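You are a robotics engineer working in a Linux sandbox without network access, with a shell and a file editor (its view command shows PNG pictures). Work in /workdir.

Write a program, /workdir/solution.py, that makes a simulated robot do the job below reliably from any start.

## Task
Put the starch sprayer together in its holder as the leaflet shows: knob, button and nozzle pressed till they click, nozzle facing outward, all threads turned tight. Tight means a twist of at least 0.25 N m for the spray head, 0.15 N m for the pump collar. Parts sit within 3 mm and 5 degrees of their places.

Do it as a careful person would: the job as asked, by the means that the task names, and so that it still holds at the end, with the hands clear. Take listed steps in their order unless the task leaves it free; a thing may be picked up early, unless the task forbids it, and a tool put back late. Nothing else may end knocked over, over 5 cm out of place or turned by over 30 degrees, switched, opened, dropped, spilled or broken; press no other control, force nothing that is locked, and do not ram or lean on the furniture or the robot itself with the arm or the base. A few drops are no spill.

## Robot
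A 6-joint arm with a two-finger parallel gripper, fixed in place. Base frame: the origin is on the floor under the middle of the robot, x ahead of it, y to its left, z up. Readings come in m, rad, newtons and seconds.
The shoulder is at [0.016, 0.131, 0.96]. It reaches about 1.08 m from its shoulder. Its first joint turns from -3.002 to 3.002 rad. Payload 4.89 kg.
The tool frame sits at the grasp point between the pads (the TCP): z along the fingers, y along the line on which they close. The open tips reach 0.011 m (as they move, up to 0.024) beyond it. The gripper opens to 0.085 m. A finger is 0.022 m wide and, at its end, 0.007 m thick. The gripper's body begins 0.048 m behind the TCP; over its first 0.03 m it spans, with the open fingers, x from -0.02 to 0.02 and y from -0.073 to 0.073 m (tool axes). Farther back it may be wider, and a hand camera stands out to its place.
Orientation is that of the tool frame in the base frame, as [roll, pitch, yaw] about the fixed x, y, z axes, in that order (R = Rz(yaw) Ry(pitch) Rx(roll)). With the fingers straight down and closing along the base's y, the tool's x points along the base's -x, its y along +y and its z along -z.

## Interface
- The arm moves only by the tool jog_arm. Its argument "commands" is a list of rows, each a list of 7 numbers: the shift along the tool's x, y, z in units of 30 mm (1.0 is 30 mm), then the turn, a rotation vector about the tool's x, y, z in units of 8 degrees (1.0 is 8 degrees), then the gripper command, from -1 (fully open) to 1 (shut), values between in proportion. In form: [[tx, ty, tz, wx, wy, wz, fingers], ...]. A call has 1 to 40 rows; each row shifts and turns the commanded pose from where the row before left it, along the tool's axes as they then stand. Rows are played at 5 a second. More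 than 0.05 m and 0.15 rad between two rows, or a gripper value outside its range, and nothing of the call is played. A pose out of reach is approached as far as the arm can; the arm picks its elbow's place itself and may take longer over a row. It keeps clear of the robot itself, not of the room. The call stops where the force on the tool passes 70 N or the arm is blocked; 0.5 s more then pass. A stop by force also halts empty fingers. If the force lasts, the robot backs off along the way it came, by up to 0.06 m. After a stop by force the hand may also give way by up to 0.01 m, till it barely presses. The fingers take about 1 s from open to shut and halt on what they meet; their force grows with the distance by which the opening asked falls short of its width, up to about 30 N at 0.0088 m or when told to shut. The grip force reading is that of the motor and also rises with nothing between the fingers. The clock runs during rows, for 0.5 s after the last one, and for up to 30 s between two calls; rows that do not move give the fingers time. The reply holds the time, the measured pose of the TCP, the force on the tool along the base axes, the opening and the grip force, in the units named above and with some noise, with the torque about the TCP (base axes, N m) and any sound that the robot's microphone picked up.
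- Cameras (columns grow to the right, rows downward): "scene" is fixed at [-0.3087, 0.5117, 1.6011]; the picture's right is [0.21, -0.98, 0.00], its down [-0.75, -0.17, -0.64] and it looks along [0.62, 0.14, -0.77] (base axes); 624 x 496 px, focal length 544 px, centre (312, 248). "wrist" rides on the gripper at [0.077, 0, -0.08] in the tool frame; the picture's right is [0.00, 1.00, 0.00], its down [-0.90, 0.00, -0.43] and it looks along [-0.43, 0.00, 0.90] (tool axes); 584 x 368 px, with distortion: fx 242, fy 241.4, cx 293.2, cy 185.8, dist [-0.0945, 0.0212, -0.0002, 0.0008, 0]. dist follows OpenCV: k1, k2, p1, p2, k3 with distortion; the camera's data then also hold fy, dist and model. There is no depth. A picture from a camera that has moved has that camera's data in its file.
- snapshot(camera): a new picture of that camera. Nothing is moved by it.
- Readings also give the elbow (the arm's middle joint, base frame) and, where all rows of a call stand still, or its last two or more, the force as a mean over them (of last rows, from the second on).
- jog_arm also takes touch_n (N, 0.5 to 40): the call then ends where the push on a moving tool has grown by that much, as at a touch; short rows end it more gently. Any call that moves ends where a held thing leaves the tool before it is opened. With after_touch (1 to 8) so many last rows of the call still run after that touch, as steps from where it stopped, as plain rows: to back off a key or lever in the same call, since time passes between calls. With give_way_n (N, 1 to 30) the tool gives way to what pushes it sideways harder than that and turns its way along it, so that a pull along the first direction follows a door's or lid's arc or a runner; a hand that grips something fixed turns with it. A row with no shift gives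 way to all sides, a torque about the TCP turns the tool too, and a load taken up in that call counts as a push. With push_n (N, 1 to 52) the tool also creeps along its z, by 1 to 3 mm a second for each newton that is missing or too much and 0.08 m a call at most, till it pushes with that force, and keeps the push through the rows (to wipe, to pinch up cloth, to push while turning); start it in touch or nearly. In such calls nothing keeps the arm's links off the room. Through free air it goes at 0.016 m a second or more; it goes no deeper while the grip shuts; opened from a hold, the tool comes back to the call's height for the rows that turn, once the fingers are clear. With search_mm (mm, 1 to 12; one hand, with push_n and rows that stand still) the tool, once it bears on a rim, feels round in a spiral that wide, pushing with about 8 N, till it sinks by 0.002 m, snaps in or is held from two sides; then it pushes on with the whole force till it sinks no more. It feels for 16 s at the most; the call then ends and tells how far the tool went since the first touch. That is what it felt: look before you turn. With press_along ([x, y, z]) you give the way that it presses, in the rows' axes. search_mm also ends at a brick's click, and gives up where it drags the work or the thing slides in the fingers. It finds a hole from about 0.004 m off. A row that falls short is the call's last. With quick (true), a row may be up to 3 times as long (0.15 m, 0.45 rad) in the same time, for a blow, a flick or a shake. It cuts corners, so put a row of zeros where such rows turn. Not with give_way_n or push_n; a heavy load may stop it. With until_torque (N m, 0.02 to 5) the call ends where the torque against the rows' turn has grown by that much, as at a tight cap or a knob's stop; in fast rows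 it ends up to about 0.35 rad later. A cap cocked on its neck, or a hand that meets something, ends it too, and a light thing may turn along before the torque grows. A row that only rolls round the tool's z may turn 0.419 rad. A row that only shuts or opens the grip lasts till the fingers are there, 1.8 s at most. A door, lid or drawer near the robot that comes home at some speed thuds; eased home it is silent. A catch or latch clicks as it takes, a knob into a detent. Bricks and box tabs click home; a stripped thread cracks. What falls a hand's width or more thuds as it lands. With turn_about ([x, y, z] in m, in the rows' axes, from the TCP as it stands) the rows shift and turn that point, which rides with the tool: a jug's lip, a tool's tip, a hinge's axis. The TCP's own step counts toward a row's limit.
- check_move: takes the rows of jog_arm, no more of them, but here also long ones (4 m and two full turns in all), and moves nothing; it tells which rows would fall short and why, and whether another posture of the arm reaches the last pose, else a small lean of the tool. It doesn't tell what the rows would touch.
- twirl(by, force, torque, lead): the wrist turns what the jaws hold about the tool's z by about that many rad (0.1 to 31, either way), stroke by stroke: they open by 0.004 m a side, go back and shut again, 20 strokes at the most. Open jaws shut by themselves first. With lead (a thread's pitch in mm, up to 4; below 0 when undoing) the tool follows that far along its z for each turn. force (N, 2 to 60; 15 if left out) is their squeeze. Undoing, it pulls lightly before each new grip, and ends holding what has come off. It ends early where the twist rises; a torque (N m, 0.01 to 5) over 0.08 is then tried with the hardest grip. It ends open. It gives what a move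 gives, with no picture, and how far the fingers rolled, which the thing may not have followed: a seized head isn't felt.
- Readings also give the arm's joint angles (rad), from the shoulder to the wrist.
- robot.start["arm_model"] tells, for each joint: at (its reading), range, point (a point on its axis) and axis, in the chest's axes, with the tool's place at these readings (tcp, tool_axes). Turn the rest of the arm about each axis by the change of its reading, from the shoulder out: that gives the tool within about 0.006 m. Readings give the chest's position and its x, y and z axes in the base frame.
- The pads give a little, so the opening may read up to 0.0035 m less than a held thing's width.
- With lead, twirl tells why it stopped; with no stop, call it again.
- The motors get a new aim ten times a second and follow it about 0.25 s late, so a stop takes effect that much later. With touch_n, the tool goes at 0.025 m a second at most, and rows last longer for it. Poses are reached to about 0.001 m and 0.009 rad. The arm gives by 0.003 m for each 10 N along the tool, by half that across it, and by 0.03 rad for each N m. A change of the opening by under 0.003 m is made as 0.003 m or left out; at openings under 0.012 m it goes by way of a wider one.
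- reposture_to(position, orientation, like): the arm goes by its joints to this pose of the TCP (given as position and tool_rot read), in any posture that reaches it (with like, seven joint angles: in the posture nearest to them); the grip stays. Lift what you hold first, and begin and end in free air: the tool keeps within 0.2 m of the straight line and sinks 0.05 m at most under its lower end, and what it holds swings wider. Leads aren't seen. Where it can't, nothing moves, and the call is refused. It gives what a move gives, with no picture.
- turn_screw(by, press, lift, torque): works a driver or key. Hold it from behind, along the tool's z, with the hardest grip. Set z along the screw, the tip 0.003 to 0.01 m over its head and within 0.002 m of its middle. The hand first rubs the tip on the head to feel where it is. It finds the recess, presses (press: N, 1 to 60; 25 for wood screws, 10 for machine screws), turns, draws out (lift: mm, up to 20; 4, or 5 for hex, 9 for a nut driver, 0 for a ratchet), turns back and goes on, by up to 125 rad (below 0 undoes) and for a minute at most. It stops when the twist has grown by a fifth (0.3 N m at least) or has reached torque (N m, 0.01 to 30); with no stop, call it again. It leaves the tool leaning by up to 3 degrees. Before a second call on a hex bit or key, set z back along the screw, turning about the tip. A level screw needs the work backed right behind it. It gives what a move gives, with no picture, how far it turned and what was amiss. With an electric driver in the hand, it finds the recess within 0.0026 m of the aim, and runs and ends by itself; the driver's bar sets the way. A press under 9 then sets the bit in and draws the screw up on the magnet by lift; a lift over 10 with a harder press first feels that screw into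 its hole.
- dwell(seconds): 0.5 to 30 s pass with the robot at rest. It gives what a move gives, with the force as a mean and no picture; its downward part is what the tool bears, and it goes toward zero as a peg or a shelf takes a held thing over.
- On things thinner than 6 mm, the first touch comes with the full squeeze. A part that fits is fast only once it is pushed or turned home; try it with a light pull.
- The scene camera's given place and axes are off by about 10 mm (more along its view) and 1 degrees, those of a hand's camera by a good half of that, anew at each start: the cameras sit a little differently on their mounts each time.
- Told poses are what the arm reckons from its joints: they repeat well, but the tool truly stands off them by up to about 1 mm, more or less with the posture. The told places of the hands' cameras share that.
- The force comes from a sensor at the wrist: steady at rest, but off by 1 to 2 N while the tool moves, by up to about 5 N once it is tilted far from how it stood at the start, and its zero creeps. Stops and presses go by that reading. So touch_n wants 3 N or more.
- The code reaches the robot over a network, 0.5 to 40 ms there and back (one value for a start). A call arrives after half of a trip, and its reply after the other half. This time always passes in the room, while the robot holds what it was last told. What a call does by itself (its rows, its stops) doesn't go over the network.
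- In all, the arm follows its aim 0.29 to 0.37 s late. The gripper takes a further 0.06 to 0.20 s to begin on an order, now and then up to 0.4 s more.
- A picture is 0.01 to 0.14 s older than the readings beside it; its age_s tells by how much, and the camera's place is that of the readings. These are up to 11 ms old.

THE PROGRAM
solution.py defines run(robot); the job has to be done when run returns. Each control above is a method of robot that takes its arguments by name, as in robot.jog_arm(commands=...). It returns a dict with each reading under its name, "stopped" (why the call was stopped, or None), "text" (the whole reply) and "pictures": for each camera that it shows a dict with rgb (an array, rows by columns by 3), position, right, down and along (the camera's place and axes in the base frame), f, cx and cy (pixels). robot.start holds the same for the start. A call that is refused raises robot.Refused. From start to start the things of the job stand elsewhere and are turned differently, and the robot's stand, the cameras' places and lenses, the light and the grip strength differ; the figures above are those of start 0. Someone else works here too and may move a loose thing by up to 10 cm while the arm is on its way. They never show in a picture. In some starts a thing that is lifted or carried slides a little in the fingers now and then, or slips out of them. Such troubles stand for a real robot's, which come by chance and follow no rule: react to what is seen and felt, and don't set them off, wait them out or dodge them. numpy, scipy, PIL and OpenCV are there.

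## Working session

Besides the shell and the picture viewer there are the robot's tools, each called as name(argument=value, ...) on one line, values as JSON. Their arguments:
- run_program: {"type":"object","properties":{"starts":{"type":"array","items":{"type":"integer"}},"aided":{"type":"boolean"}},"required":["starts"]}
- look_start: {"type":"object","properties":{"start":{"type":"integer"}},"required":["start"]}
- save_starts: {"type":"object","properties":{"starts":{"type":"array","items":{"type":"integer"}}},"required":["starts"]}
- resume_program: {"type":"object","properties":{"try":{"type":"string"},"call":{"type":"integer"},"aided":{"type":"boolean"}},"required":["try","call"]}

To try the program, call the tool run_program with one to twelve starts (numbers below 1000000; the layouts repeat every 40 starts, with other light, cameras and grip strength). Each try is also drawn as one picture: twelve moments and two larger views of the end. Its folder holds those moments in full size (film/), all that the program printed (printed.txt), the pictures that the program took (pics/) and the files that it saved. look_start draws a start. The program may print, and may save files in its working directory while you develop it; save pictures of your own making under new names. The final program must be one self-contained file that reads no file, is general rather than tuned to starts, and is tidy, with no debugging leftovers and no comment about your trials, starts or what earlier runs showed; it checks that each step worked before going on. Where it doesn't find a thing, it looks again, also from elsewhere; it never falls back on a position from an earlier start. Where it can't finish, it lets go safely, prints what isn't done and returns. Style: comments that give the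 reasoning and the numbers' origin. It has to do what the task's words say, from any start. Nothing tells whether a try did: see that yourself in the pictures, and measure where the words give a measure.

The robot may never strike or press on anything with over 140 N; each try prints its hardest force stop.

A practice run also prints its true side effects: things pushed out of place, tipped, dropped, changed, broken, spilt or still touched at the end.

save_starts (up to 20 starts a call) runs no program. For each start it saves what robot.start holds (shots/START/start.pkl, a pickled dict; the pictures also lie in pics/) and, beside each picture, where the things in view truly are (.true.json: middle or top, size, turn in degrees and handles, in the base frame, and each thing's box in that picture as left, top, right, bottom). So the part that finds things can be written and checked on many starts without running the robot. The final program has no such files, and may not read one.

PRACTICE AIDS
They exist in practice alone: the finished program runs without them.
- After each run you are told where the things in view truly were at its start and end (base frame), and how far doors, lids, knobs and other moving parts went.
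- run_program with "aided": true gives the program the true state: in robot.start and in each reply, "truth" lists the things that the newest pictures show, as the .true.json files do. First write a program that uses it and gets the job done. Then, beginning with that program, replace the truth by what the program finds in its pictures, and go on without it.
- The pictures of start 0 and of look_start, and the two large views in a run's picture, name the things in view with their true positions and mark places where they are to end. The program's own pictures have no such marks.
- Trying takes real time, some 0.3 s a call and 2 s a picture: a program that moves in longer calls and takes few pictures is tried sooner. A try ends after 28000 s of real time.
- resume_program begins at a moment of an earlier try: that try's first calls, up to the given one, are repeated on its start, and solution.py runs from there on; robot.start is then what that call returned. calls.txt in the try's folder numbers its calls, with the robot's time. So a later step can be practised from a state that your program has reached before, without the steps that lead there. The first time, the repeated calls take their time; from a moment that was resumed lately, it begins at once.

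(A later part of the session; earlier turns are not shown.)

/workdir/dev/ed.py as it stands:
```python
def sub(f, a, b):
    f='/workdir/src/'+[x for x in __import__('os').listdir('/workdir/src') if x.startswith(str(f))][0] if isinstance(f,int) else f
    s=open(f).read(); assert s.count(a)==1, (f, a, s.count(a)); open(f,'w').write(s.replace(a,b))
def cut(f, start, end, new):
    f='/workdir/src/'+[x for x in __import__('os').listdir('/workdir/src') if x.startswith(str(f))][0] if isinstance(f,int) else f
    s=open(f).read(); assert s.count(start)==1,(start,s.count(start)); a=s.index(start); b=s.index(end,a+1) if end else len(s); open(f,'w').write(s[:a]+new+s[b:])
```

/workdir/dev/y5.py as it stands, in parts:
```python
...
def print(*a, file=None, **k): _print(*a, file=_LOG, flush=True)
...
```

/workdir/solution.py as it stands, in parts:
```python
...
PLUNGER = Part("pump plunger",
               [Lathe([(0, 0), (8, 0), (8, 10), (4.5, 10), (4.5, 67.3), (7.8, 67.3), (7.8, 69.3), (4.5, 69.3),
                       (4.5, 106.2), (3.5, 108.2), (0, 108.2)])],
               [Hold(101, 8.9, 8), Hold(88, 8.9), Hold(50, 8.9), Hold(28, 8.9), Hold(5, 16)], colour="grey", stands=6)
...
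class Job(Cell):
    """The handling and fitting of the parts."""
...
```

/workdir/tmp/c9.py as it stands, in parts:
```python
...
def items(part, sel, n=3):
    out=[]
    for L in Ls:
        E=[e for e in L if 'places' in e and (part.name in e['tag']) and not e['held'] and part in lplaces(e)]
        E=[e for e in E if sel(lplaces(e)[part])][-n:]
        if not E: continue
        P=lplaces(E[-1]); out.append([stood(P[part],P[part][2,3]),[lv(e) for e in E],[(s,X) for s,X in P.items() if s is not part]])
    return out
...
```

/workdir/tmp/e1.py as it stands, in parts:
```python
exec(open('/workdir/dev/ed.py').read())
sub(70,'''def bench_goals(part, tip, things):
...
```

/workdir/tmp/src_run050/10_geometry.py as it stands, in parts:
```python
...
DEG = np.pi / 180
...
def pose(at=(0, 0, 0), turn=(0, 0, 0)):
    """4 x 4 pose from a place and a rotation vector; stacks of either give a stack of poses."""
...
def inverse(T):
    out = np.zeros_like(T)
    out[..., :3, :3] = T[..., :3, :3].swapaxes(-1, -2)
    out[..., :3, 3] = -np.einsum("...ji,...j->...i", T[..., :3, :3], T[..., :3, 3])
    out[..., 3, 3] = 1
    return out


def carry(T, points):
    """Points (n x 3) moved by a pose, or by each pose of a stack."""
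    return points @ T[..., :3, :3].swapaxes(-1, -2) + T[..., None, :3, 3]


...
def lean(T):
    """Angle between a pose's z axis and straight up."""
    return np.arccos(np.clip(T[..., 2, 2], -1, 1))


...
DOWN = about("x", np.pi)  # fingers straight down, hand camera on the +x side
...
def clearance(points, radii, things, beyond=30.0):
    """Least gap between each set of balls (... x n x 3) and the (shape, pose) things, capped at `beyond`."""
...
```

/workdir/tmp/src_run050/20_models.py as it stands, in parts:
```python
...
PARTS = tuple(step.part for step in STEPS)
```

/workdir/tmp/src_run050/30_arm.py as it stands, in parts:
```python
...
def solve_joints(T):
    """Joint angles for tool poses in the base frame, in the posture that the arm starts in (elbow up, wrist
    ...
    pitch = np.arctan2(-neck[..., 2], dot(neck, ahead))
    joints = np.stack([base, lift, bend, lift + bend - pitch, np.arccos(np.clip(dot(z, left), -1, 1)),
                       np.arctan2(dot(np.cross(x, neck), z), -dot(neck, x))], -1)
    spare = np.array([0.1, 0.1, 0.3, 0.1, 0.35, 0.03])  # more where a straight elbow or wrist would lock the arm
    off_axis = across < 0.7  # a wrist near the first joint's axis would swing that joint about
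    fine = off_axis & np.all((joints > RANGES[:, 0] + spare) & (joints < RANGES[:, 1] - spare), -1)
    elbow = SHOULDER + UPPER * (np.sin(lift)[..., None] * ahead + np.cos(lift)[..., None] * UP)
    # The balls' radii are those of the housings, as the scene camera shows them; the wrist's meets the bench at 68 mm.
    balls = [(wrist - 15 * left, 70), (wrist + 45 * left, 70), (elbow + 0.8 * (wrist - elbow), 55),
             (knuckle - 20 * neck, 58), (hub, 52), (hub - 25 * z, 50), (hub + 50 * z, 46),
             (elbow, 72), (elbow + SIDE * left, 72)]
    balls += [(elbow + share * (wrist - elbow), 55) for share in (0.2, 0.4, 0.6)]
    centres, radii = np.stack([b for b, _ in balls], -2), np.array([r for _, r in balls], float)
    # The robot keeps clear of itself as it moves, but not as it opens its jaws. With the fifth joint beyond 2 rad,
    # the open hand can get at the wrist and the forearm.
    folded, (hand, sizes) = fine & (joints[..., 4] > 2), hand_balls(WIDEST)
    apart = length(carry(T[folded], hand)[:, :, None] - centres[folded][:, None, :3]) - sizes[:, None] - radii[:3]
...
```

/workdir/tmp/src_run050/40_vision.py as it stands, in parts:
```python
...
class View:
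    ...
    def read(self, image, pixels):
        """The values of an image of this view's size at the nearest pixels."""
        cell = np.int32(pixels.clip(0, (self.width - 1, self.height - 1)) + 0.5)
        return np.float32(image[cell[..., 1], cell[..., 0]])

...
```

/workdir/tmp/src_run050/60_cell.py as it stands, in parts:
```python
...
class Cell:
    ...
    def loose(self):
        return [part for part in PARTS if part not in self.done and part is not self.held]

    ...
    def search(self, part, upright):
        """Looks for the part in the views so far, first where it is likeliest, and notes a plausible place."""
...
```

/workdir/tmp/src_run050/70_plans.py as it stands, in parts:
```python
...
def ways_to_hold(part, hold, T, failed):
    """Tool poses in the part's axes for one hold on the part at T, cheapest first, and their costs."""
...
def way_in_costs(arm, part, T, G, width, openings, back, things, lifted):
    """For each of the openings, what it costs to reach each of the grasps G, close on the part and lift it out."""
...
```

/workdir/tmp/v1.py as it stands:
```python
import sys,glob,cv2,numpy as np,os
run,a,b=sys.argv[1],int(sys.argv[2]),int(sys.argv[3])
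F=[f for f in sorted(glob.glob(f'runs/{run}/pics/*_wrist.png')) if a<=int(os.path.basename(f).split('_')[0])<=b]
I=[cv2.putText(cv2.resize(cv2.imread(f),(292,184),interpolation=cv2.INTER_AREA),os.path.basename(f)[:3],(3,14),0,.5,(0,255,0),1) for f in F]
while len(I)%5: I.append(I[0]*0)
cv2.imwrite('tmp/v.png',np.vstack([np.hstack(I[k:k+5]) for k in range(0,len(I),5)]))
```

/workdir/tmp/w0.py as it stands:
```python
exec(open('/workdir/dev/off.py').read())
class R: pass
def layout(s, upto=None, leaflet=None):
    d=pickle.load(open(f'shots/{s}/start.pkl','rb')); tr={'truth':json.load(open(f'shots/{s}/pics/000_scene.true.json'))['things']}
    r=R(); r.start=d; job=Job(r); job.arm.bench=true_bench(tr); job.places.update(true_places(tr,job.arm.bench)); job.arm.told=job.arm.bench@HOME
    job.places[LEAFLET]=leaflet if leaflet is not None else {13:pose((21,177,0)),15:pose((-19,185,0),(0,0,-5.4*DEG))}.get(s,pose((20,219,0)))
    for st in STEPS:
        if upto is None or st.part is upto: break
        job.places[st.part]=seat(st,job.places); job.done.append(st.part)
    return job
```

View /workdir/tmp/v.png

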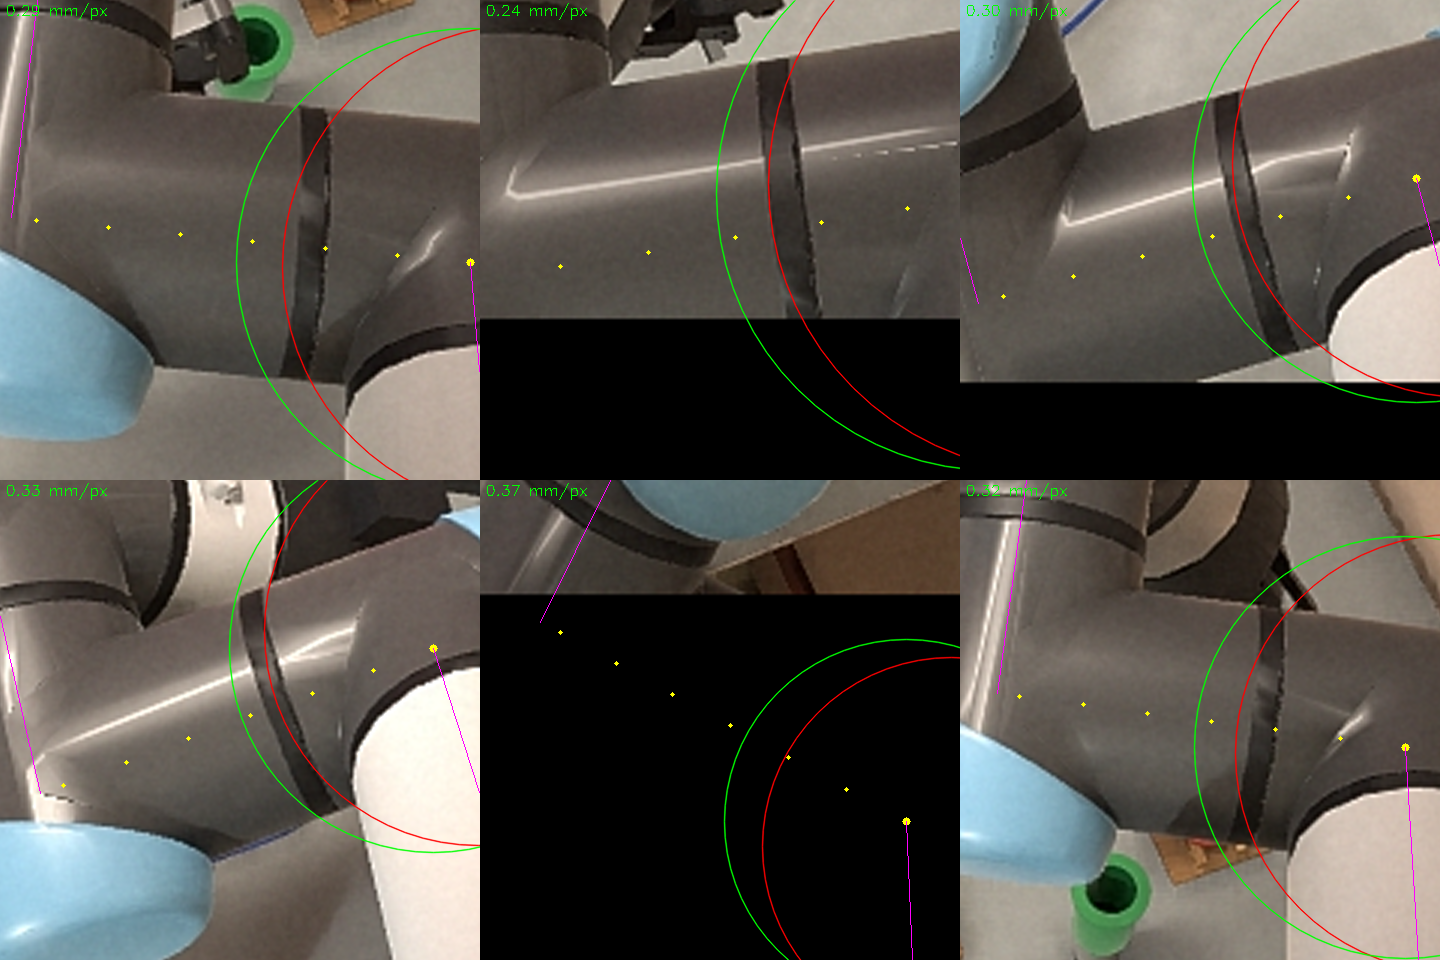

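```bash
cd /workdir && python - <<'EOF'
exec(open('dev/ed.py').read())
sub(30,'balls = [(wrist - 15 * left, 70), (wrist + 45 * left, 70),','balls = [(wrist - 5 * left, 72), (wrist + 45 * left, 70),')
EOF
cat > tmp/w6.py <<'EOF'
exec(open('/workdir/tmp/w0.py').read())
def feasible(arm,part,T,things):
    for hold in part.holds:
        G,costs=ways_to_hold(part,hold,T,[])
        ok=solve_joints(arm.bench@T@G)[1]; G,costs=G[ok],costs[ok]
        if not len(G): continue
        _,_,links,lr=solve_joints(arm.bench@T@G); ok=clearance(carry(inverse(arm.bench),links),lr,things)>1; G,costs=G[ok],costs[ok]
        for first in range(0,len(G),300):
            c=way_in_costs(arm,part,T,G[first:first+300],hold.width,[hold.width+6],25,things,True)[0]
            if c.min()<np.inf: return lean(T@G[first+np.argmin(c+costs[first:first+300])]@DOWN)/DEG
    return None
if __name__=='__main__':
  s=int(sys.argv[1])
  for name in sys.argv[2:]:
    part=[p for p in PARTS if name in p.name][0]; job=layout(s,part); things=[(k,v) for k,v in job.places.items() if k not in job.loose()]
    print('layout',s,name)
    for y in (230,200,170,140,80,0,-120,-240):
        row=[]
        for x in (200,220,240,255,270,278):
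            T=pose((x,y,0))
            if clearance(carry(T,part.skin+(0,0,1)),0,things)<0: row.append(' #'); continue
            f=feasible(job.arm,part,T,things); row.append(' X' if f is None else '%2.0f'%f)
        print('%5d'%y,*row,flush=True)
EOF
(OMP_NUM_THREADS=1 timeout 560 python tmp/w6.py 16 collar button > tmp/a.txt & OMP_NUM_THREADS=1 timeout 560 python tmp/w6.py 12 collar button > tmp/b.txt; wait); paste tmp/a.txt tmp/b.txt
```

```text
layout 16 collar	layout 12 collar
  230  #  #  #  X  X  #	  230  #  #  #  X  X  #
  200  #  # 50  X  X  #	  200  #  # 50  X  X  #
  170 20 20 30 30 30  #	  170 30 30 30 40  X  #
  140 20 20 20 30 30  #	  140 20 20 30 30 30  #
   80 10 20 20 20 30  #	   80 10 20 20 30 30  #
    0 10 10 20 20 30  #	    0 10 20 20 20 30  #
 -120  0 10 10 20 20  #	 -120 10 10 20 20 20  #
 -240  0  0 10 10 20  #	 -240  0 10 10 10 20  #
layout 16 button	layout 12 button
  230  #  #  X  X  X  X	  230  #  #  X  X  X  X
  200 30 30 30  X  X  X	  200 30  X 50  X  X  X
  170 20 20 30 30 30 30	  170 30 30 30 40 50  X
  140 20 20 20 30 30 30	  140 20 20 30 30 40 40
   80 10 20 20 20 30 30	   80 10 20 20 30 30 30
    0 10 10 20 20 30 30	    0 10 20 20 20 30 30
 -120  0 10 10 20 20 20	 -120 10 10 20 20 20 30
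 -240  0  0 10 10 20 20	 -240  0 10 10 10 20 20
```

```bash
cd /workdir && head -5 runs/050_start773/calls.txt | cut -c1-300; grep -h -c "sticks" runs/0[34]*/printed.txt | sort | uniq -c; grep -l "sticks" runs/*/printed.txt; ls runs/050_start773/pics | grep png | tr '\n' ' '; python tmp/v1.py 050_start775 215 400
```

```text
1 4.5 s jog_arm
2 5.4 s jog_arm
3 7.3 s jog_arm
4 8.2 s jog_arm
5 8.2 s snapshot
    108 0
runs/050_start773/printed.txt
runs/050_start775/printed.txt
000_scene.png 000_wrist.png 006_wrist.png 010_wrist.png 013_wrist.png 017_wrist.png 020_wrist.png 024_wrist.png 027_wrist.png 031_wrist.png 034_wrist.png 038_wrist.png 043_wrist.png 047_wrist.png 053_wrist.png 059_wrist.png 066_wrist.png 078_wrist.png 100_wrist.png 107_wrist.png 114_wrist.png 120_wrist.png 127_wrist.png 138_wrist.png 151_wrist.png 155_wrist.png 171_wrist.png 177_wrist.png 184_wrist.png 196_wrist.png 209_wrist.png 213_wrist.png 226_wrist.png 229_wrist.png 234_wrist.png 240_wrist.png 246_wrist.png 258_wrist.png 290_wrist.png 293_wrist.png 296_wrist.png 299_wrist.png 302_wrist.png 305_wrist.png 310_wrist.png 313_wrist.png 317_wrist.png 320_wrist.png 323_wrist.png 326_wrist.png 329_wrist.png 332_wrist.png 337_wrist.png 340_wrist.png 343_wrist.png 349_wrist.png 354_wrist.png 361_wrist.png 369_wrist.png 386_wrist.png 389_wrist.png 394_wrist.png 400_wrist.png 406_wrist.png 414_wrist.png 428_wrist.png 431_wrist.png 444_wrist.png 447_wrist.png 452_wrist.png 457_wrist.png 464_wrist.png 474_wrist.png 494_wrist.png 498_wrist.png 504_wrist.png 509_wrist.png 515_wrist.png 527_wrist.png 543_wrist.png 548_wrist.png 553_wrist.png 558_wrist.png 565_wrist.png 574_wrist.png 597_wrist.png 600_wrist.png 
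```

View /workdir/tmp/v.png

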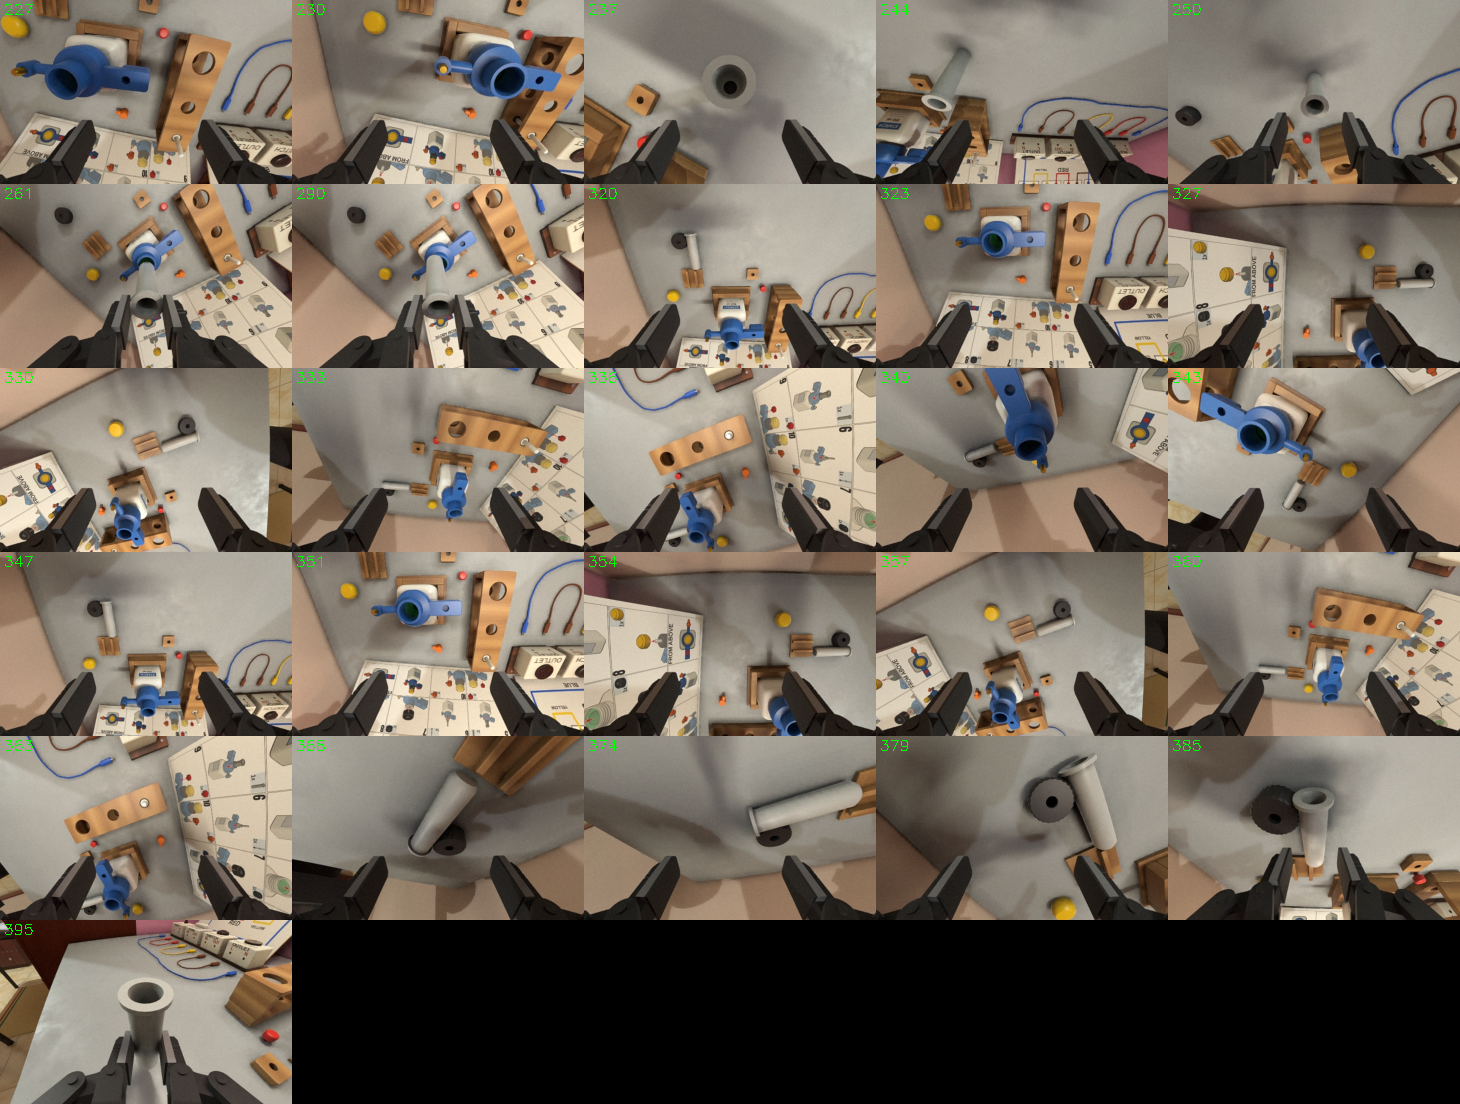

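```bash
cd /workdir && python - <<'EOF'
import cv2, numpy as np
F=['050_start775/pics/250','050_start775/pics/261','050_start775/pics/290','050_start773/pics/246','050_start773/pics/258','050_start773/pics/290']
I=[cv2.putText(cv2.resize(cv2.imread(f'runs/{f}_wrist.png')[40:340,160:430],None,fx=1.7,fy=1.7,interpolation=cv2.INTER_CUBIC),f[9:12]+' '+f[-3:],(3,14),0,.5,(0,255,0),1) for f in F]
cv2.imwrite('tmp/v.png',np.vstack([np.hstack(I[:3]),np.hstack(I[3:])]))
EOF
sed -n 258,320p runs/050_start775/calls.txt | tr '\n' ';'; echo; sed -n 255,292p runs/050_start773/calls.txt | tr '\n' ';'; cat dev/mkresume.py
```

```text
258 534.0 s jog_arm;259 534.9 s jog_arm;260 535.8 s jog_arm;261 536.7 s jog_arm;262 538.8 s jog_arm;263 556.1 s jog_arm;264 557.0 s jog_arm;265 558.0 s jog_arm;266 558.9 s jog_arm;267 561.0 s jog_arm;268 573.8 s jog_arm;269 574.7 s jog_arm;270 575.6 s jog_arm;271 576.5 s jog_arm;272 578.5 s jog_arm;273 590.7 s jog_arm;274 591.6 s jog_arm;275 592.7 s jog_arm;276 593.8 s jog_arm;277 595.3 s jog_arm;278 597.1 s jog_arm;279 598.0 s jog_arm;280 598.1 s snapshot;281 600.1 s jog_arm;282 601.0 s jog_arm;283 601.0 s snapshot;284 604.5 s jog_arm;285 605.4 s jog_arm;286 605.4 s snapshot;287 607.2 s jog_arm;288 608.1 s jog_arm;289 608.2 s snapshot;290 613.2 s jog_arm;291 614.1 s jog_arm;292 614.1 s snapshot;293 616.0 s jog_arm;294 616.9 s jog_arm;295 616.9 s snapshot;296 619.4 s jog_arm;297 621.3 s jog_arm;298 622.2 s jog_arm;299 622.2 s snapshot;300 624.6 s jog_arm;301 625.5 s jog_arm;302 625.5 s snapshot;303 627.4 s jog_arm;304 632.4 s jog_arm;305 633.3 s jog_arm;306 633.4 s snapshot;307 635.4 s jog_arm;308 636.3 s jog_arm;309 636.3 s snapshot;310 639.8 s jog_arm;311 640.7 s jog_arm;312 640.7 s snapshot;313 642.5 s jog_arm;314 643.4 s jog_arm;315 643.5 s snapshot;316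 648.5 s jog_arm;317 649.4 s jog_arm;318 649.4 s snapshot;319 651.3 s jog_arm;320 652.2 s jog_arm;
255 523.8 s snapshot;256 527.2 s jog_arm;257 528.1 s jog_arm;258 528.1 s snapshot;259 530.0 s jog_arm;260 530.9 s jog_arm;261 530.9 s snapshot;262 536.0 s jog_arm;263 536.8 s jog_arm;264 536.9 s snapshot;265 538.7 s jog_arm;266 539.6 s jog_arm;267 539.6 s snapshot;268 541.9 s jog_arm;269 543.8 s jog_arm;270 544.7 s jog_arm;271 544.7 s snapshot;272 546.9 s jog_arm;273 547.8 s jog_arm;274 547.8 s snapshot;275 549.6 s jog_arm;276 552.5 s jog_arm;277 553.4 s jog_arm;278 553.4 s snapshot;279 555.4 s jog_arm;280 556.3 s jog_arm;281 556.3 s snapshot;282 559.8 s jog_arm;283 560.6 s jog_arm;284 560.6 s snapshot;285 562.5 s jog_arm;286 563.4 s jog_arm;287 563.4 s snapshot;288 568.4 s jog_arm;289 569.3 s jog_arm;290 569.3 s snapshot;291 571.1 s jog_arm;292 572.0 s jog_arm;"""mkresume.py RUN CALL DONE [STEPS]: writes dev/z2.py, which goes on from the logged state at that picture"""
import sys
exec(open('/workdir/dev/off.py').read())
run,n,done=sys.argv[1],int(sys.argv[2]),int(sys.argv[3]); steps=int(sys.argv[4]) if len(sys.argv)>4 else 9
L=pickle.load(open(f'runs/{run}/log.pkl','rb')); e=[e for e in L if 'places' in e and e['n']<=n][-1]
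e['told']=pose(1000*np.array(e['position']),Rotation.from_euler('xyz',e['tool_rot']).as_rotvec())
bench=lbench(e); mount=inverse(inverse(bench)@camera_pose(e['pic']))@e['camera']
open('/workdir/dev/z2.py','w').write(f'''
def _assemble(j):
    names = {{p.name: p for p in PARTS}}
    j.arm.bench, j.mount, j.gain = np.array({bench.tolist()}), np.array({mount.tolist()}), np.array({np.array(e['gain']).tolist()})
    j.places = {{names.get(k) or [FIXTURE, BOTTLE, ROOM, LEAFLET][k]: np.array(T) for k, T in { {k:T.tolist() for k,T in e['places'].items()} }.items()}}
    j.done = list(PARTS[:{done}]); j.arm.fingers = float(np.clip(1 - 2 * j.arm.opening / WIDEST, -1, 1))
    for s in STEPS[{done}:{done}+{steps}]:
        j.likeliest[s.part].append(raised(seat(s, j.places), s.rests)) if s.onto in j.done + [BOTTLE] else 0
        j.fit_part(s)
Job.assemble = _assemble
''')
print('resume at call', e['n'], e['tag'])
```

View /workdir/tmp/v.png

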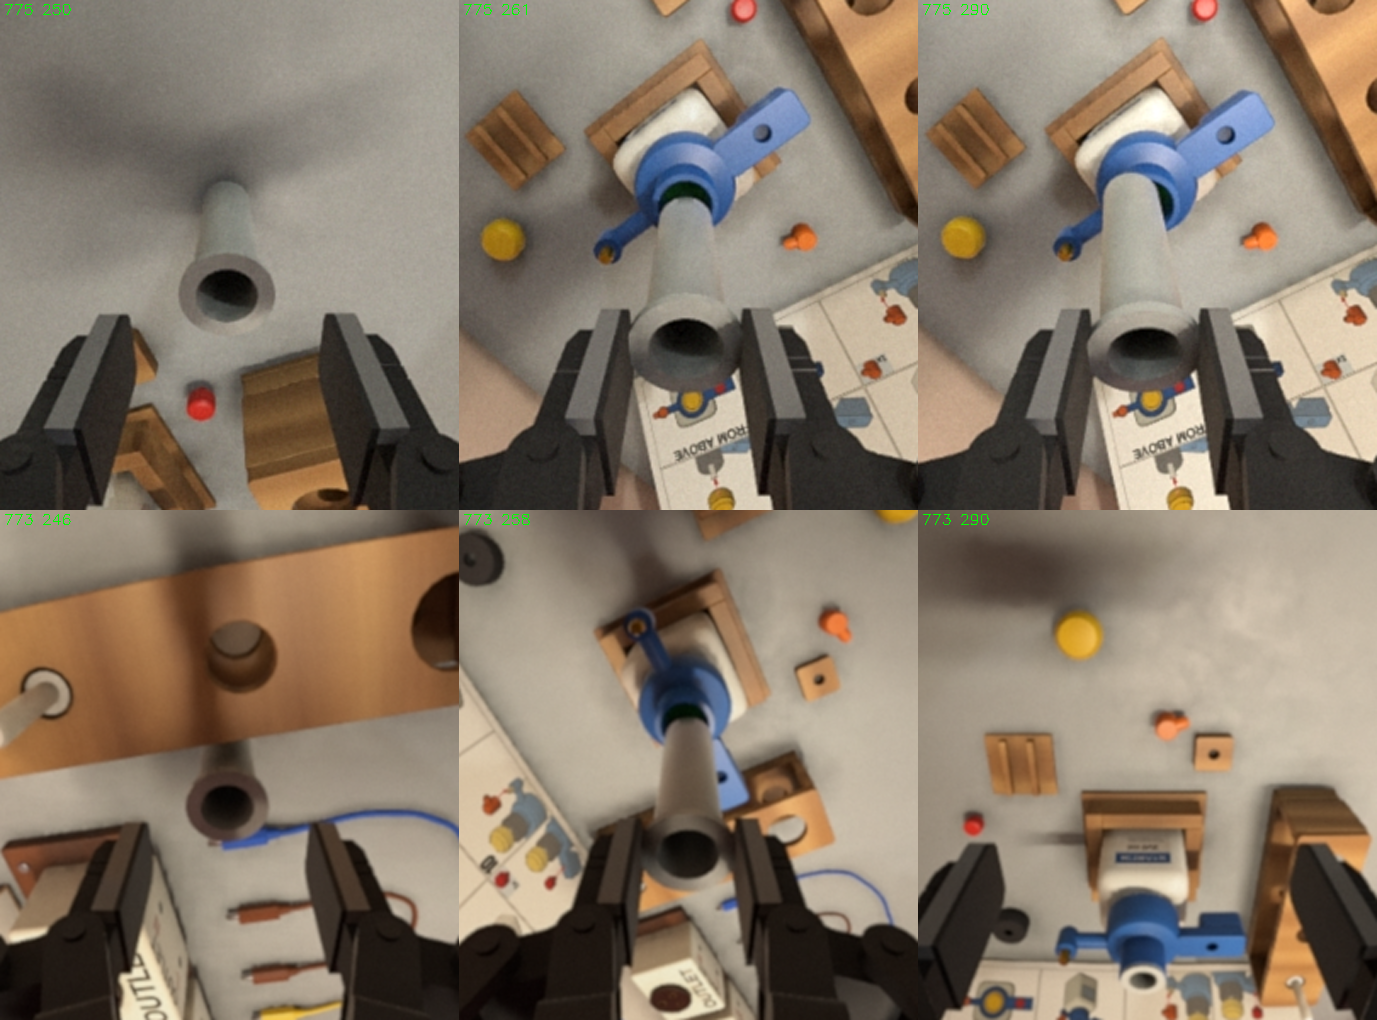

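```bash
cd /workdir && cat > dev/t5.py <<'EOF'
# stop after the barrel
_fp5 = Job.fit_part
def _fit5(j, step):
    if step.part is PLUNGER: raise _Cut
    return _fp5(j, step)
Job.fit_part = _fit5
EOF
cat tmp/solution_050.py dev/spy.py dev/y1.py dev/t5.py > solution.py
```

```text
(no output)
```

run_program(starts=[773,775], aided=true)

```text
start 773: the program ran to its end; ended at 464 s after 245 calls; force stops 0; side effects: none; picture: runs/052_start773/film.png
truly, at the start (base frame, m): dip tube middle [0.443, 0.425, 0.791], turned -127.0 degrees; sealing ring middle [0.702, 0.196, 0.756], turned -46.0 degrees; pump barrel middle [0.58, 0.513, 0.785], turned 3.0 degrees; pump plunger middle [0.654, 0.52, 0.8], turned -45.0 degrees; spray head middle [0.72, 0.408, 0.765], turned 135.0 degrees; pump collar middle [0.86, 0.304, 0.749], turned -16.0 degrees; pump knob middle [0.569, 0.152, 0.75], turned 120.0 degrees; thumb button middle [0.772, 0.197, 0.749], turned -126.0 degrees; spray nozzle middle [0.569, 0.255, 0.75], turned 155.0 degrees; brown lead middle [0.405, 0.589, 0.743]; yellow lead middle [0.317, 0.678, 0.743]; brown plug middle [0.481, 0.616, 0.746], turned -45.0 degrees; blue plug middle [0.527, 0.57, 0.746], turned -45.0 degrees; brown plug middle [0.433, 0.664, 0.746], turned -45.0 degrees
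truly, at the end (base frame, m): pump barrel middle [0.675, 0.328, 0.85], turned -15.0 degrees; pump plunger middle [0.654, 0.52, 0.8], turned -45.0 degrees; spray head middle [0.671, 0.331, 0.867], turned -44.0 degrees; pump collar middle [0.86, 0.304, 0.749], turned -16.0 degrees; pump knob middle [0.569, 0.152, 0.75], turned 120.0 degrees; thumb button middle [0.772, 0.197, 0.749], turned -126.0 degrees; spray nozzle middle [0.569, 0.255, 0.75], turned 155.0 degrees; starch bottle middle [0.675, 0.327, 0.803], turned -45.0 degrees; leaflet middle [0.886, 0.509, 0.873], turned -46.0 degrees; blue plug middle [0.527, 0.57, 0.746], turned -45.0 degrees; brown plug middle [0.481, 0.616, 0.746], turned -45.0 degrees
the dip tube is fitted
the sealing ring is fitted
the spray head is fitted
the pump barrel is fitted
CUT at 1900 calls
cpu 34 s, 245 calls, 40 pictures

start 775: the program ran to its end; ended at 434 s after 242 calls; force stops 0; side effects: none; picture: runs/052_start775/film.png
truly, at the start (base frame, m): dip tube middle [0.093, 0.532, 0.791], turned 170.0 degrees; sealing ring middle [0.255, 0.575, 0.756], turned 0.0 degrees; pump barrel middle [-0.007, 0.49, 0.785], turned -76.0 degrees; pump plunger middle [-0.005, 0.78, 0.8], turned 0.0 degrees; spray head middle [0.28, 0.732, 0.765], turned -41.0 degrees; pump collar middle [0.266, 0.467, 0.749], turned -42.0 degrees; pump knob middle [0.323, 0.63, 0.75], turned -8.0 degrees; thumb button middle [0.052, 0.604, 0.749], turned -8.0 degrees; spray nozzle middle [0.11, 0.784, 0.75], turned -18.0 degrees; starch bottle middle [0.145, 0.66, 0.803], turned 0.0 degrees
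truly, at the end (base frame, m): pump barrel middle [0.144, 0.66, 0.85], turned -91.0 degrees; pump plunger middle [-0.005, 0.78, 0.8], turned 0.0 degrees; spray head middle [0.14, 0.66, 0.867], turned 2.0 degrees; pump collar middle [0.266, 0.467, 0.749], turned -42.0 degrees; pump knob middle [0.323, 0.63, 0.75], turned -8.0 degrees; thumb button middle [0.052, 0.604, 0.749], turned -8.0 degrees; spray nozzle middle [0.11, 0.784, 0.75], turned -18.0 degrees; starch bottle middle [0.145, 0.66, 0.803], turned 1.0 degrees; leaflet middle [0.135, 0.944, 0.873], turned -5.0 degrees; blue plug middle [-0.13, 0.726, 0.746], turned 0.0 degrees; brown plug middle [-0.196, 0.726, 0.746], turned 0.0 degrees; brown lead middle [-0.23, 0.653, 0.743]; brown plug middle [-0.264, 0.726, 0.746], turned 0.0 degrees
the dip tube is fitted
the sealing ring is fitted
the spray head is fitted
the pump barrel is fitted
CUT at 1900 calls
cpu 31 s, 242 calls, 40 pictures
```

```bash
cd /workdir && sed -n 205,280p runs/050_start775/calls.txt | awk '{printf "%s %s %s; ",$1,$2,substr($4,1,4)}'; echo; echo; sed -n 205,256p runs/050_start773/calls.txt | awk '{printf "%s %s %s; ",$1,$2,substr($4,1,4)}'; echo; grep -n -A14 "pick pump barrel" runs/052_start77[35]/dev.txt | cut -c1-220
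```

```text
205 388.6 jog_; 206 390.9 jog_; 207 391.8 jog_; 208 392.9 jog_; 209 393.8 jog_; 210 393.8 snap; 211 395.8 jog_; 212 396.8 jog_; 213 398.7 jog_; 214 400.2 jog_; 215 401.1 jog_; 216 401.1 snap; 217 402.2 jog_; 218 403.6 jog_; 219 405.1 jog_; 220 407.1 jog_; 221 409.0 jog_; 222 411.3 jog_; 223 413.0 jog_; 224 414.3 jog_; 225 415.2 jog_; 226 415.2 snap; 227 416.4 jog_; 228 417.7 jog_; 229 419.4 jog_; 230 420.3 jog_; 231 423.1 jog_; 232 440.3 jog_; 233 441.2 jog_; 234 442.1 jog_; 235 443.0 jog_; 236 444.9 jog_; 237 462.1 jog_; 238 463.0 jog_; 239 464.1 jog_; 240 465.0 jog_; 241 466.4 jog_; 242 483.6 jog_; 243 484.5 jog_; 244 485.4 jog_; 245 486.3 jog_; 246 488.3 jog_; 247 505.6 jog_; 248 506.4 jog_; 249 507.5 jog_; 250 508.6 jog_; 251 509.5 jog_; 252 509.6 snap; 253 510.7 jog_; 254 512.0 jog_; 255 513.7 jog_; 256 514.6 jog_; 257 516.8 jog_; 258 534.0 jog_; 259 534.9 jog_; 260 535.8 jog_; 261 536.7 jog_; 262 538.8 jog_; 263 556.1 jog_; 264 557.0 jog_; 265 558.0 jog_; 266 558.9 jog_; 267 561.0 jog_; 268 573.8 jog_; 269 574.7 jog_; 270 575.6 jog_; 271 576.5 jog_; 272 578.5 jog_; 273 590.7 jog_; 274 591.6 jog_; 275 592.7 jog_; 276 593.8 jog_; 277 595.3 jog_; 278 597.1 jog_; 279 598.0 jog_; 280 598.1 snap; 

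205 391.9 jog_; 206 392.7 jog_; 207 392.8 snap; 208 395.4 jog_; 209 396.7 jog_; 210 398.8 jog_; 211 400.1 jog_; 212 401.0 jog_; 213 401.0 snap; 214 402.0 jog_; 215 403.5 jog_; 216 405.5 jog_; 217 406.8 jog_; 218 408.1 jog_; 219 410.0 jog_; 220 411.9 jog_; 221 413.4 jog_; 222 414.7 jog_; 223 415.6 jog_; 224 415.6 snap; 225 416.8 jog_; 226 418.1 jog_; 227 419.8 jog_; 228 420.7 jog_; 229 423.7 jog_; 230 441.0 jog_; 231 441.9 jog_; 232 442.8 jog_; 233 443.8 jog_; 234 445.7 jog_; 235 463.0 jog_; 236 463.9 jog_; 237 465.2 jog_; 238 466.1 jog_; 239 468.2 jog_; 240 485.5 jog_; 241 486.4 jog_; 242 487.5 jog_; 243 488.4 jog_; 244 490.2 jog_; 245 512.5 jog_; 246 513.4 jog_; 247 514.5 jog_; 248 515.6 jog_; 249 517.3 jog_; 250 519.9 jog_; 251 520.8 jog_; 252 520.8 snap; 253 522.9 jog_; 254 523.8 jog_; 255 523.8 snap; 256 527.2 jog_; 
runs/052_start773/dev.txt:46:[207 386s cpu32] pick pump barrel tilt 0 cost 2.1 open 48 w 30
runs/052_start773/dev.txt-47-[215 401s cpu32]   approach True [ 0.  -0.2  0.9] F [0.4 0.1 0.4]
runs/052_start773/dev.txt-48-[218 406s cpu32]   held 28.7
runs/052_start773/dev.txt-49-[218 406s cpu32] insert
runs/052_start773/dev.txt-50-[224 414s cpu33]   grip change [ 0.1 -0.2 -0. ] [0. 0. 0.] | minus truth [-0.1 -0.  -1.4] tilt 0/1 yaw -15/33
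runs/052_start773/dev.txt-51-[229 422s cpu33]   approach False [ 0.2 -0.3 79.4] F [0.1 0.3 0.9] part [-1.000e-01 -9.000e-01  1.467e+02]
runs/052_start773/dev.txt-52-   feel 4 23s [  3.6  -2.1 -70.6] 
runs/052_start773/dev.txt-53-[234 450s cpu33]   approach True [ 0. -0. -0.] F [-0.3  0.7  1.4] part [ 4.  -2.7 67.3]
runs/052_start773/dev.txt-54-[234 450s cpu33]   lower True part [ 4.  -2.7 67.3]
runs/052_start773/dev.txt-55-[245 464s cpu34]   bottle 1.9 -0.3 0.8 -0.1 -0.3 -1.5 true [ 2.1 -1.4 63.9] head 1.7 -0.5 102.8 0.3 0.2 0.5
runs/052_start773/dev.txt-56-[245 464s cpu34] inspect pump barrel -0.0 -0.6 65.0 -0.3 0.8 -0.0 q 0.52 | minus truth [-0.7  0.4 -0.3] tilt 1/0 yaw -0/30
--
runs/052_start775/dev.txt:45:[206 377s cpu28] pick pump barrel tilt 0 cost 2.4 open 48 w 30
runs/052_start775/dev.txt-46-[214 388s cpu28]   approach True [-0.2  0.1  0.2] F [-0.6  0.   0.6]
runs/052_start775/dev.txt-47-[216 392s cpu28]   held 28.5
runs/052_start775/dev.txt-48-[216 392s cpu28] insert
runs/052_start775/dev.txt-49-[222 400s cpu30]   grip change [-0.3 -0.3 -0. ] [-0.  0.  0.] | minus truth [-0.3 -1.3  0.8] tilt 0/0 yaw -15/-90
runs/052_start775/dev.txt-50-[227 408s cpu30]   approach False [ 0.1  0.8 80.4] F [-1.1 -0.2  0.1] part [-1.000e-01  6.000e-01  1.471e+02]
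runs/052_start775/dev.txt-51-   feel 4 10s [ -0.9  -1.3 -75.8] 
runs/052_start775/dev.txt-52-[232 423s cpu30]   approach True [0.  0.2 0.6] F [-1.2 -0.1 -0.8] part [-1.  -0.4 67.3]
runs/052_start775/dev.txt-53-[232 423s cpu30]   lower True part [-1.  -0.4 67.3]
runs/052_start775/dev.txt-54-[242 434s cpu30]   bottle 0.1 -0.1 -0.4 0.1 -0.1 -0.5 true [-0.5  0.9 62.1] head -0.2 -0.4 101.6 -0.0 -0.0 2.2
runs/052_start775/dev.txt-55-[242 434s cpu31] inspect pump barrel -1.7 -1.0 63.9 -0.3 0.4 -0.0 q 0.60 | minus truth [ 0.  -1.6  0.3] tilt 1/0 yaw -0/-91
```

```bash
cd /workdir && cat > tmp/h1.py <<'EOF'
import glob,re,sys,collections
S=collections.defaultdict(list)
for f in sorted(glob.glob('runs/0[345]*/dev.txt')):
    if int(f[5:8])<int(sys.argv[1]): continue
    part=None; cur=None
    for l in open(f):
        m=re.search(r'\] pick (\w+ \w+) tilt (\d+)',l)
        if m: part=m.group(1); cur=dict(run=f[5:-8],tilt=m.group(2),feels=[],ok=None,gc='')
        if cur is None: continue
        if 'grip change' in l: cur['gc']=l.split('grip change')[1].strip()
        m=re.search(r'feel (\d) (\d+)s \[(.*?)\]',l)
        if m: cur['feels'].append((m.group(1),m.group(2),[round(float(x),1) for x in m.group(3).split()]))
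        m=re.search(r'lower (True|False)',l)
        if m: cur['ok']=m.group(1); S[part].append(cur); cur=dict(cur,feels=[])
for p,L in S.items():
    print(p,len(L),'needed feel',sum(bool(c['feels']) for c in L),'more than one',sum(len(c['feels'])>1 for c in L),'failed',sum(c['ok']=='False' for c in L))
for c in S[sys.argv[2]]:
    if c['feels']: print(c['run'],c['tilt'],c['ok'],c['feels'],'|',c['gc'][:110])
EOF
python tmp/h1.py 30 "pump barrel"; sed -n 30,46p runs/052_start773/dev.txt | cut -c1-200
```

```text
dip tube 73 needed feel 15 more than one 0 failed 0
sealing ring 72 needed feel 0 more than one 0 failed 0
spray head 78 needed feel 20 more than one 6 failed 6
pump barrel 73 needed feel 41 more than one 6 failed 4
pump plunger 67 needed feel 2 more than one 0 failed 0
pump collar 71 needed feel 45 more than one 13 failed 4
pump knob 65 needed feel 14 more than one 2 failed 2
thumb button 59 needed feel 10 more than one 2 failed 1
spray nozzle 71 needed feel 5 more than one 2 failed 2
030_start283 0 True [('4', '12', [-1.3, -3.5, -71.3])] | [-0.3 -0.1  0. ] [0. 0. 0.] | minus truth [ 0.5 -0.1 -0.4] tilt 0/0 yaw 15/116
030_start294 0 True [('4', '10', [-1.4, 0.3, -77.1])] | [-0.1 -0.1  0. ] [ 0. -0. -0.] | minus truth [ 0.1  0.2 -0.9] tilt 0/1 yaw -0/81
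030_start296 0 True [('4', '13', [-0.6, -2.1, -73.0])] | [-0.6 -0.1 -0. ] [-0.  0.  0.] | minus truth [-1.4 -0.2 -0.5] tilt 0/1 yaw -15/75
030_start301 0 True [('4', '18', [-2.1, 2.1, -60.1])] | [-0.3  0.2  0. ] [-0.  0. -0.] | minus truth [ 1.2 -0.6 -1.8] tilt 0/0 yaw 0/151
030_start307 0 True [('4', '12', [1.2, -0.1, -77.1])] | [ 0.2 -0.3  0. ] [-0. -0.  0.] | minus truth [ 0.2 -0.3 -0.3] tilt 0/0 yaw -15/-160
034_start330 0 True [('4', '17', [0.8, 0.7, -0.6])] | [-0.3  0.2  0.6] [ 0.9 -0.8 -0. ] | minus truth [ 0.3 -0.8 -0.5] tilt 1/0 yaw 0/53
034_start337 0 True [('4', '24', [-3.2, 0.6, -73.2])] | [-0.4 -0.1  0. ] [-0.  0.  0.] | minus truth [-1.  -0.4 -1.4] tilt 0/0 yaw 0/-152
039_start419 0 True [('4', '12', [1.2, 0.5, -76.0])] | [ 0.3  0.1 -0. ] [ 0. -0.  0.]
039_start422 0 False [('4', '17', [0.5, 2.2, -0.8]), ('6', '17', [-5.6, 0.9, 0.9]), ('4', '17', [-0.8, 2.8, -0.1]), ('4', '17', [-1.6, 0.9, 0.4])] | [-0.5  0.2  0.2] [ 0.9 -0.3  0. ]
039_start422 0 False [('4', '17', [-2.6, 0.8, 0.5]), ('6', '17', [-4.7, 4.0, 0.7])] | [-0.6  0.3 -0. ] [-0.  0.  0.]
039_start424 10 True [('4', '13', [1.2, -2.6, -76.2])] | [0.4 0.1 0. ] [0. 0. 0.]
039_start429 0 True [('4', '12', [1.3, 0.0, -77.3])] | [-0.2 -0.1  0. ] [-0.  0.  0.]
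039_start433 0 True [('4', '13', [-2.0, -0.0, -75.3])] | [-0.3  0.1 -0. ] [0. 0. 0.]
040_start501 0 True [('4', '11', [1.1, 0.7, -76.0])] | [0.2 0.1 0. ] [-0. -0.  0.] | minus truth [ 1.5 -0.6 -0.6] tilt 0/1 yaw 0/144
040_start515 0 True [('4', '24', [-3.3, 1.7, -73.8])] | [-0.6  0.  -0. ] [-0.  0.  0.] | minus truth [-0.6 -0.   0.2] tilt 0/0 yaw 0/33
040_start532 10 True [('4', '18', [-0.5, 1.5, -1.2]), ('6', '23', [1.9, -2.1, -57.9])] | [-0.1 -0.   0. ] [ 0. -0. -0.] | minus truth [-0.5  0.7  0.6] tilt 0/0 yaw -15/30
040_start544 10 True [('4', '17', [-2.4, 2.0, -1.3]), ('6', '9', [0.1, 0.4, -75.4])] | [ 0.3 -0.1  0. ] [ 0. -0. -0.] | minus truth [ 0.8 -0.2 -1. ] tilt 0/1 yaw 0/-111
040_start550 0 True [('4', '11', [1.0, -0.2, -75.7])] | [ 0.4  0.  -0. ] [0. 0. 0.] | minus truth [ 0.7  0.  -1. ] tilt 0/1 yaw -0/145
040_start563 0 True [('4', '10', [-0.6, 0.9, -72.7])] | [-0.1  0.2  0. ] [ 0.  0. -0.] | minus truth [-0.9  0.4 -0.2] tilt 0/0 yaw 15/116
041_start579 0 False [('4', '17', [1.4, 0.2, -1.2]), ('6', '18', [-4.5, 3.0, -0.5]), ('4', '17', [1.2, -0.5, -0.3]), ('4', '17', [1.2, 0.6, -0.6])] | [-0.1  0.1  0. ] [ 0. -0. -0.] | minus truth [ 0.6  0.1 -0.6] tilt 0/1 yaw -15/-146
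041_start579 0 False [('4', '17', [-1.6, 0.8, 0.0]), ('6', '17', [-4.4, 0.9, 0.1]), ('4', '17', [-1.2, -0.1, -0.3]), ('4', '17', [-2.3, 1.3, -0.4])] | [-0.7  0.  -0. ] [0. 0. 0.] | minus truth [ 1.6  2.2 -3. ] tilt 0/4 yaw -15/-150
041_start602 0 True [('4', '15', [2.2, 1.4, -74.1])] | [-0.8 -0.1 -1.8] [ 0.1  0.3 -0. ] | minus truth [-0.1  0.2 -1.1] tilt 1/0 yaw -0/-56
041_start617 0 True [('4', '10', [-0.7, 0.1, -75.0])] | [0.3 0.  0. ] [0. 0. 0.] | minus truth [ 0.4 -0.1 -1. ] tilt 0/0 yaw 0/-152
041_start625 0 True [('4', '11', [-0.8, 1.6, -76.0])] | [-0.1  0.1 -0. ] [ 0. -0.  0.] | minus truth [ 0.8  1.  -1.2] tilt 0/0 yaw -0/-166
041_start640 10 True [('4', '10', [-0.2, -0.1, -77.0])] | [-0.3 -0.2 -0. ] [-0.  0.  0.] | minus truth [-1.3  1.2  0. ] tilt 0/1 yaw -0/106
044_start732 10 True [('4', '19', [2.7, 3.1, -66.9])] | [-0.1 -0.   0. ] [0. 0. 0.] | minus truth [0.3 0.5 0.3] tilt 0/1 yaw -15/30
044_start735 0 True [('4', '19', [1.7, 2.8, -64.3])] | [-0.3 -0.5  0. ] [-0. -0. -0.] | minus truth [ 0.5 -0.7 -1.3] tilt 0/0 yaw -15/-91
045_start726 0 True [('4', '13', [-1.4, -2.1, -72.3])] | [ 0.  -0.1  0. ] [ 0. -0.  0.] | minus truth [-0.9  0.2 -0.8] tilt 0/1 yaw -30/8
045_start738 0 True [('4', '18', [-3.9, 0.9, -67.1])] | [-0.6 -0.1  0. ] [0. 0. 0.] | minus truth [-1.4  0.6  0.9] tilt 0/1 yaw -15/33
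046_start720 10 True [('4', '10', [-0.5, -2.1, -74.9])] | [-0.1  0.1  0. ] [ 0.  0. -0.] | minus truth [-0.7  0.  -0.5] tilt 0/0 yaw 0/106
046_start729 0 True [('4', '11', [-1.8, -0.2, -76.7])] | [ 0.2  0.  -0. ] [ 0.  0. -0.] | minus truth [-0.5 -0.5  0.1] tilt 0/1 yaw -0/-53
046_start733 0 True [('4', '10', [0.8, 0.8, -76.4])] | [-0.7  0.2 -0. ] [ 0.  0. -0.] | minus truth [ 0.1 -0.2 -0.8] tilt 0/0 yaw -15/33
047_start646 0 True [('4', '11', [1.0, -2.5, -73.7])] | [-0.2  0.4 -0.2] [ 0.7 -0.2  0. ] | minus truth [0.5 0.2 0.5] tilt 1/1 yaw -30/8
047_start653 0 True [('4', '15', [1.3, 2.6, -61.1])] | [ 0.8  0.1 -0. ] [ 0. -0.  0.] | minus truth [ 0.5  0.9 -0. ] tilt 0/1 yaw -15/33
047_start729 0 True [('4', '16', [2.2, -1.0, -76.0])] | [-0.2  0.  -0. ] [-0.  0. -0.] | minus truth [-0.3 -0.4 -0.6] tilt 0/0 yaw -0/-53
047_start735 0 True [('4', '17', [0.5, 0.6, -0.6])] | [0.3 0.1 0. ] [ 0. -0. -0.] | minus truth [ 0.3  0.7 -0.1] tilt 0/1 yaw -15/-91
048_start650 0 True [('4', '12', [1.1, 1.9, -42.5])] | [0.1 0.2 0. ] [-0.  0.  0.] | minus truth [ 0.3 -0.7  0.1] tilt 0/0 yaw 0/53
048_start657 0 True [('4', '15', [2.8, -1.2, -76.4])] | [-0.6  0.4 -0. ] [0. 0. 0.] | minus truth [-0.5  0.8 -0. ] tilt 0/0 yaw 30/-122
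048_start738 0 True [('4', '12', [1.1, -2.6, -76.1])] | [-1. -0. -0.] [0. 0. 0.] | minus truth [-0.6  0.3  0.7] tilt 0/1 yaw -15/33
052_start773 0 True [('4', '23', [3.6, -2.1, -70.6])] | [ 0.1 -0.2 -0. ] [0. 0. 0.] | minus truth [-0.1 -0.  -1.4] tilt 0/1 yaw -15/33
052_start775 0 True [('4', '10', [-0.9, -1.3, -75.8])] | [-0.3 -0.3 -0. ] [-0.  0.  0.] | minus truth [-0.3 -1.3  0.8] tilt 0/0 yaw -15/-90
[150 234s cpu26] inspect spray head -30.0 87.3 0.0 -0.0 0.0 -179.8 q 0.48 | minus truth [-1.1 -0.3 -0.9] tilt 0/0 yaw -180/180
[150 234s cpu26] pick spray head tilt 0 cost 2.7 open 50 w 32
[158 251s cpu27]   approach True [ 0.4 -0.1 -0.1] F [ 0.4 -0.1  0.4]
[161 256s cpu27]   held 30.8
[161 256s cpu27] insert
[167 268s cpu28]   grip change [-0.5  0.1 -0. ] [-0.   0.  -0.4] | minus truth [-1.1  0.1 -0.5] tilt 0/0 yaw 12/12
[172 277s cpu28]   approach True [1.2 0.4 1.1] F [ 0.6 -0.2  3.1] part [  0.6   1.1 110.4]
[172 277s cpu28]   lower True part [  0.6   1.1 110.4]
[182 288s cpu29]   bottle -0.2 0.6 0.3 -0.1 -0.2 0.0 true [ 1.3  0.7 63.9]
[182 288s cpu29] inspect spray head 0.6 1.3 110.4 0.2 -0.0 11.6 q 0.47 | minus truth [-0.5  0.8 -0.4] tilt 0/0 yaw 12/12
[182 288s cpu29] screw
[187 295s cpu29]   approach True [-0.1 -0.1 -0.4] F [-0.2  0.4  0.3]
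   twirl the twist at the wrist rose to the torque asked for 12.898 7 None [ 0.   -0.03  0.01]
[197 370s cpu30]   bottle -0.2 0.6 0.3 -0.1 -0.2 0.0 true [ 0.6 -0.  63.9]
[197 370s cpu30] inspect spray head -0.2 0.3 102.7 0.4 0.3 2.0 q 0.56 | minus truth [-0.5 -0.1 -0.2] tilt 1/0 yaw 2/2
[207 386s cpu31] inspect pump barrel -197.4 62.9 0.0 0.0 -0.0 -83.8 q 0.21 | minus truth [-0.7 -0.1 -0.4] tilt 0/0 yaw -84/48
[207 386s cpu32] pick pump barrel tilt 0 cost 2.1 open 48 w 30
```

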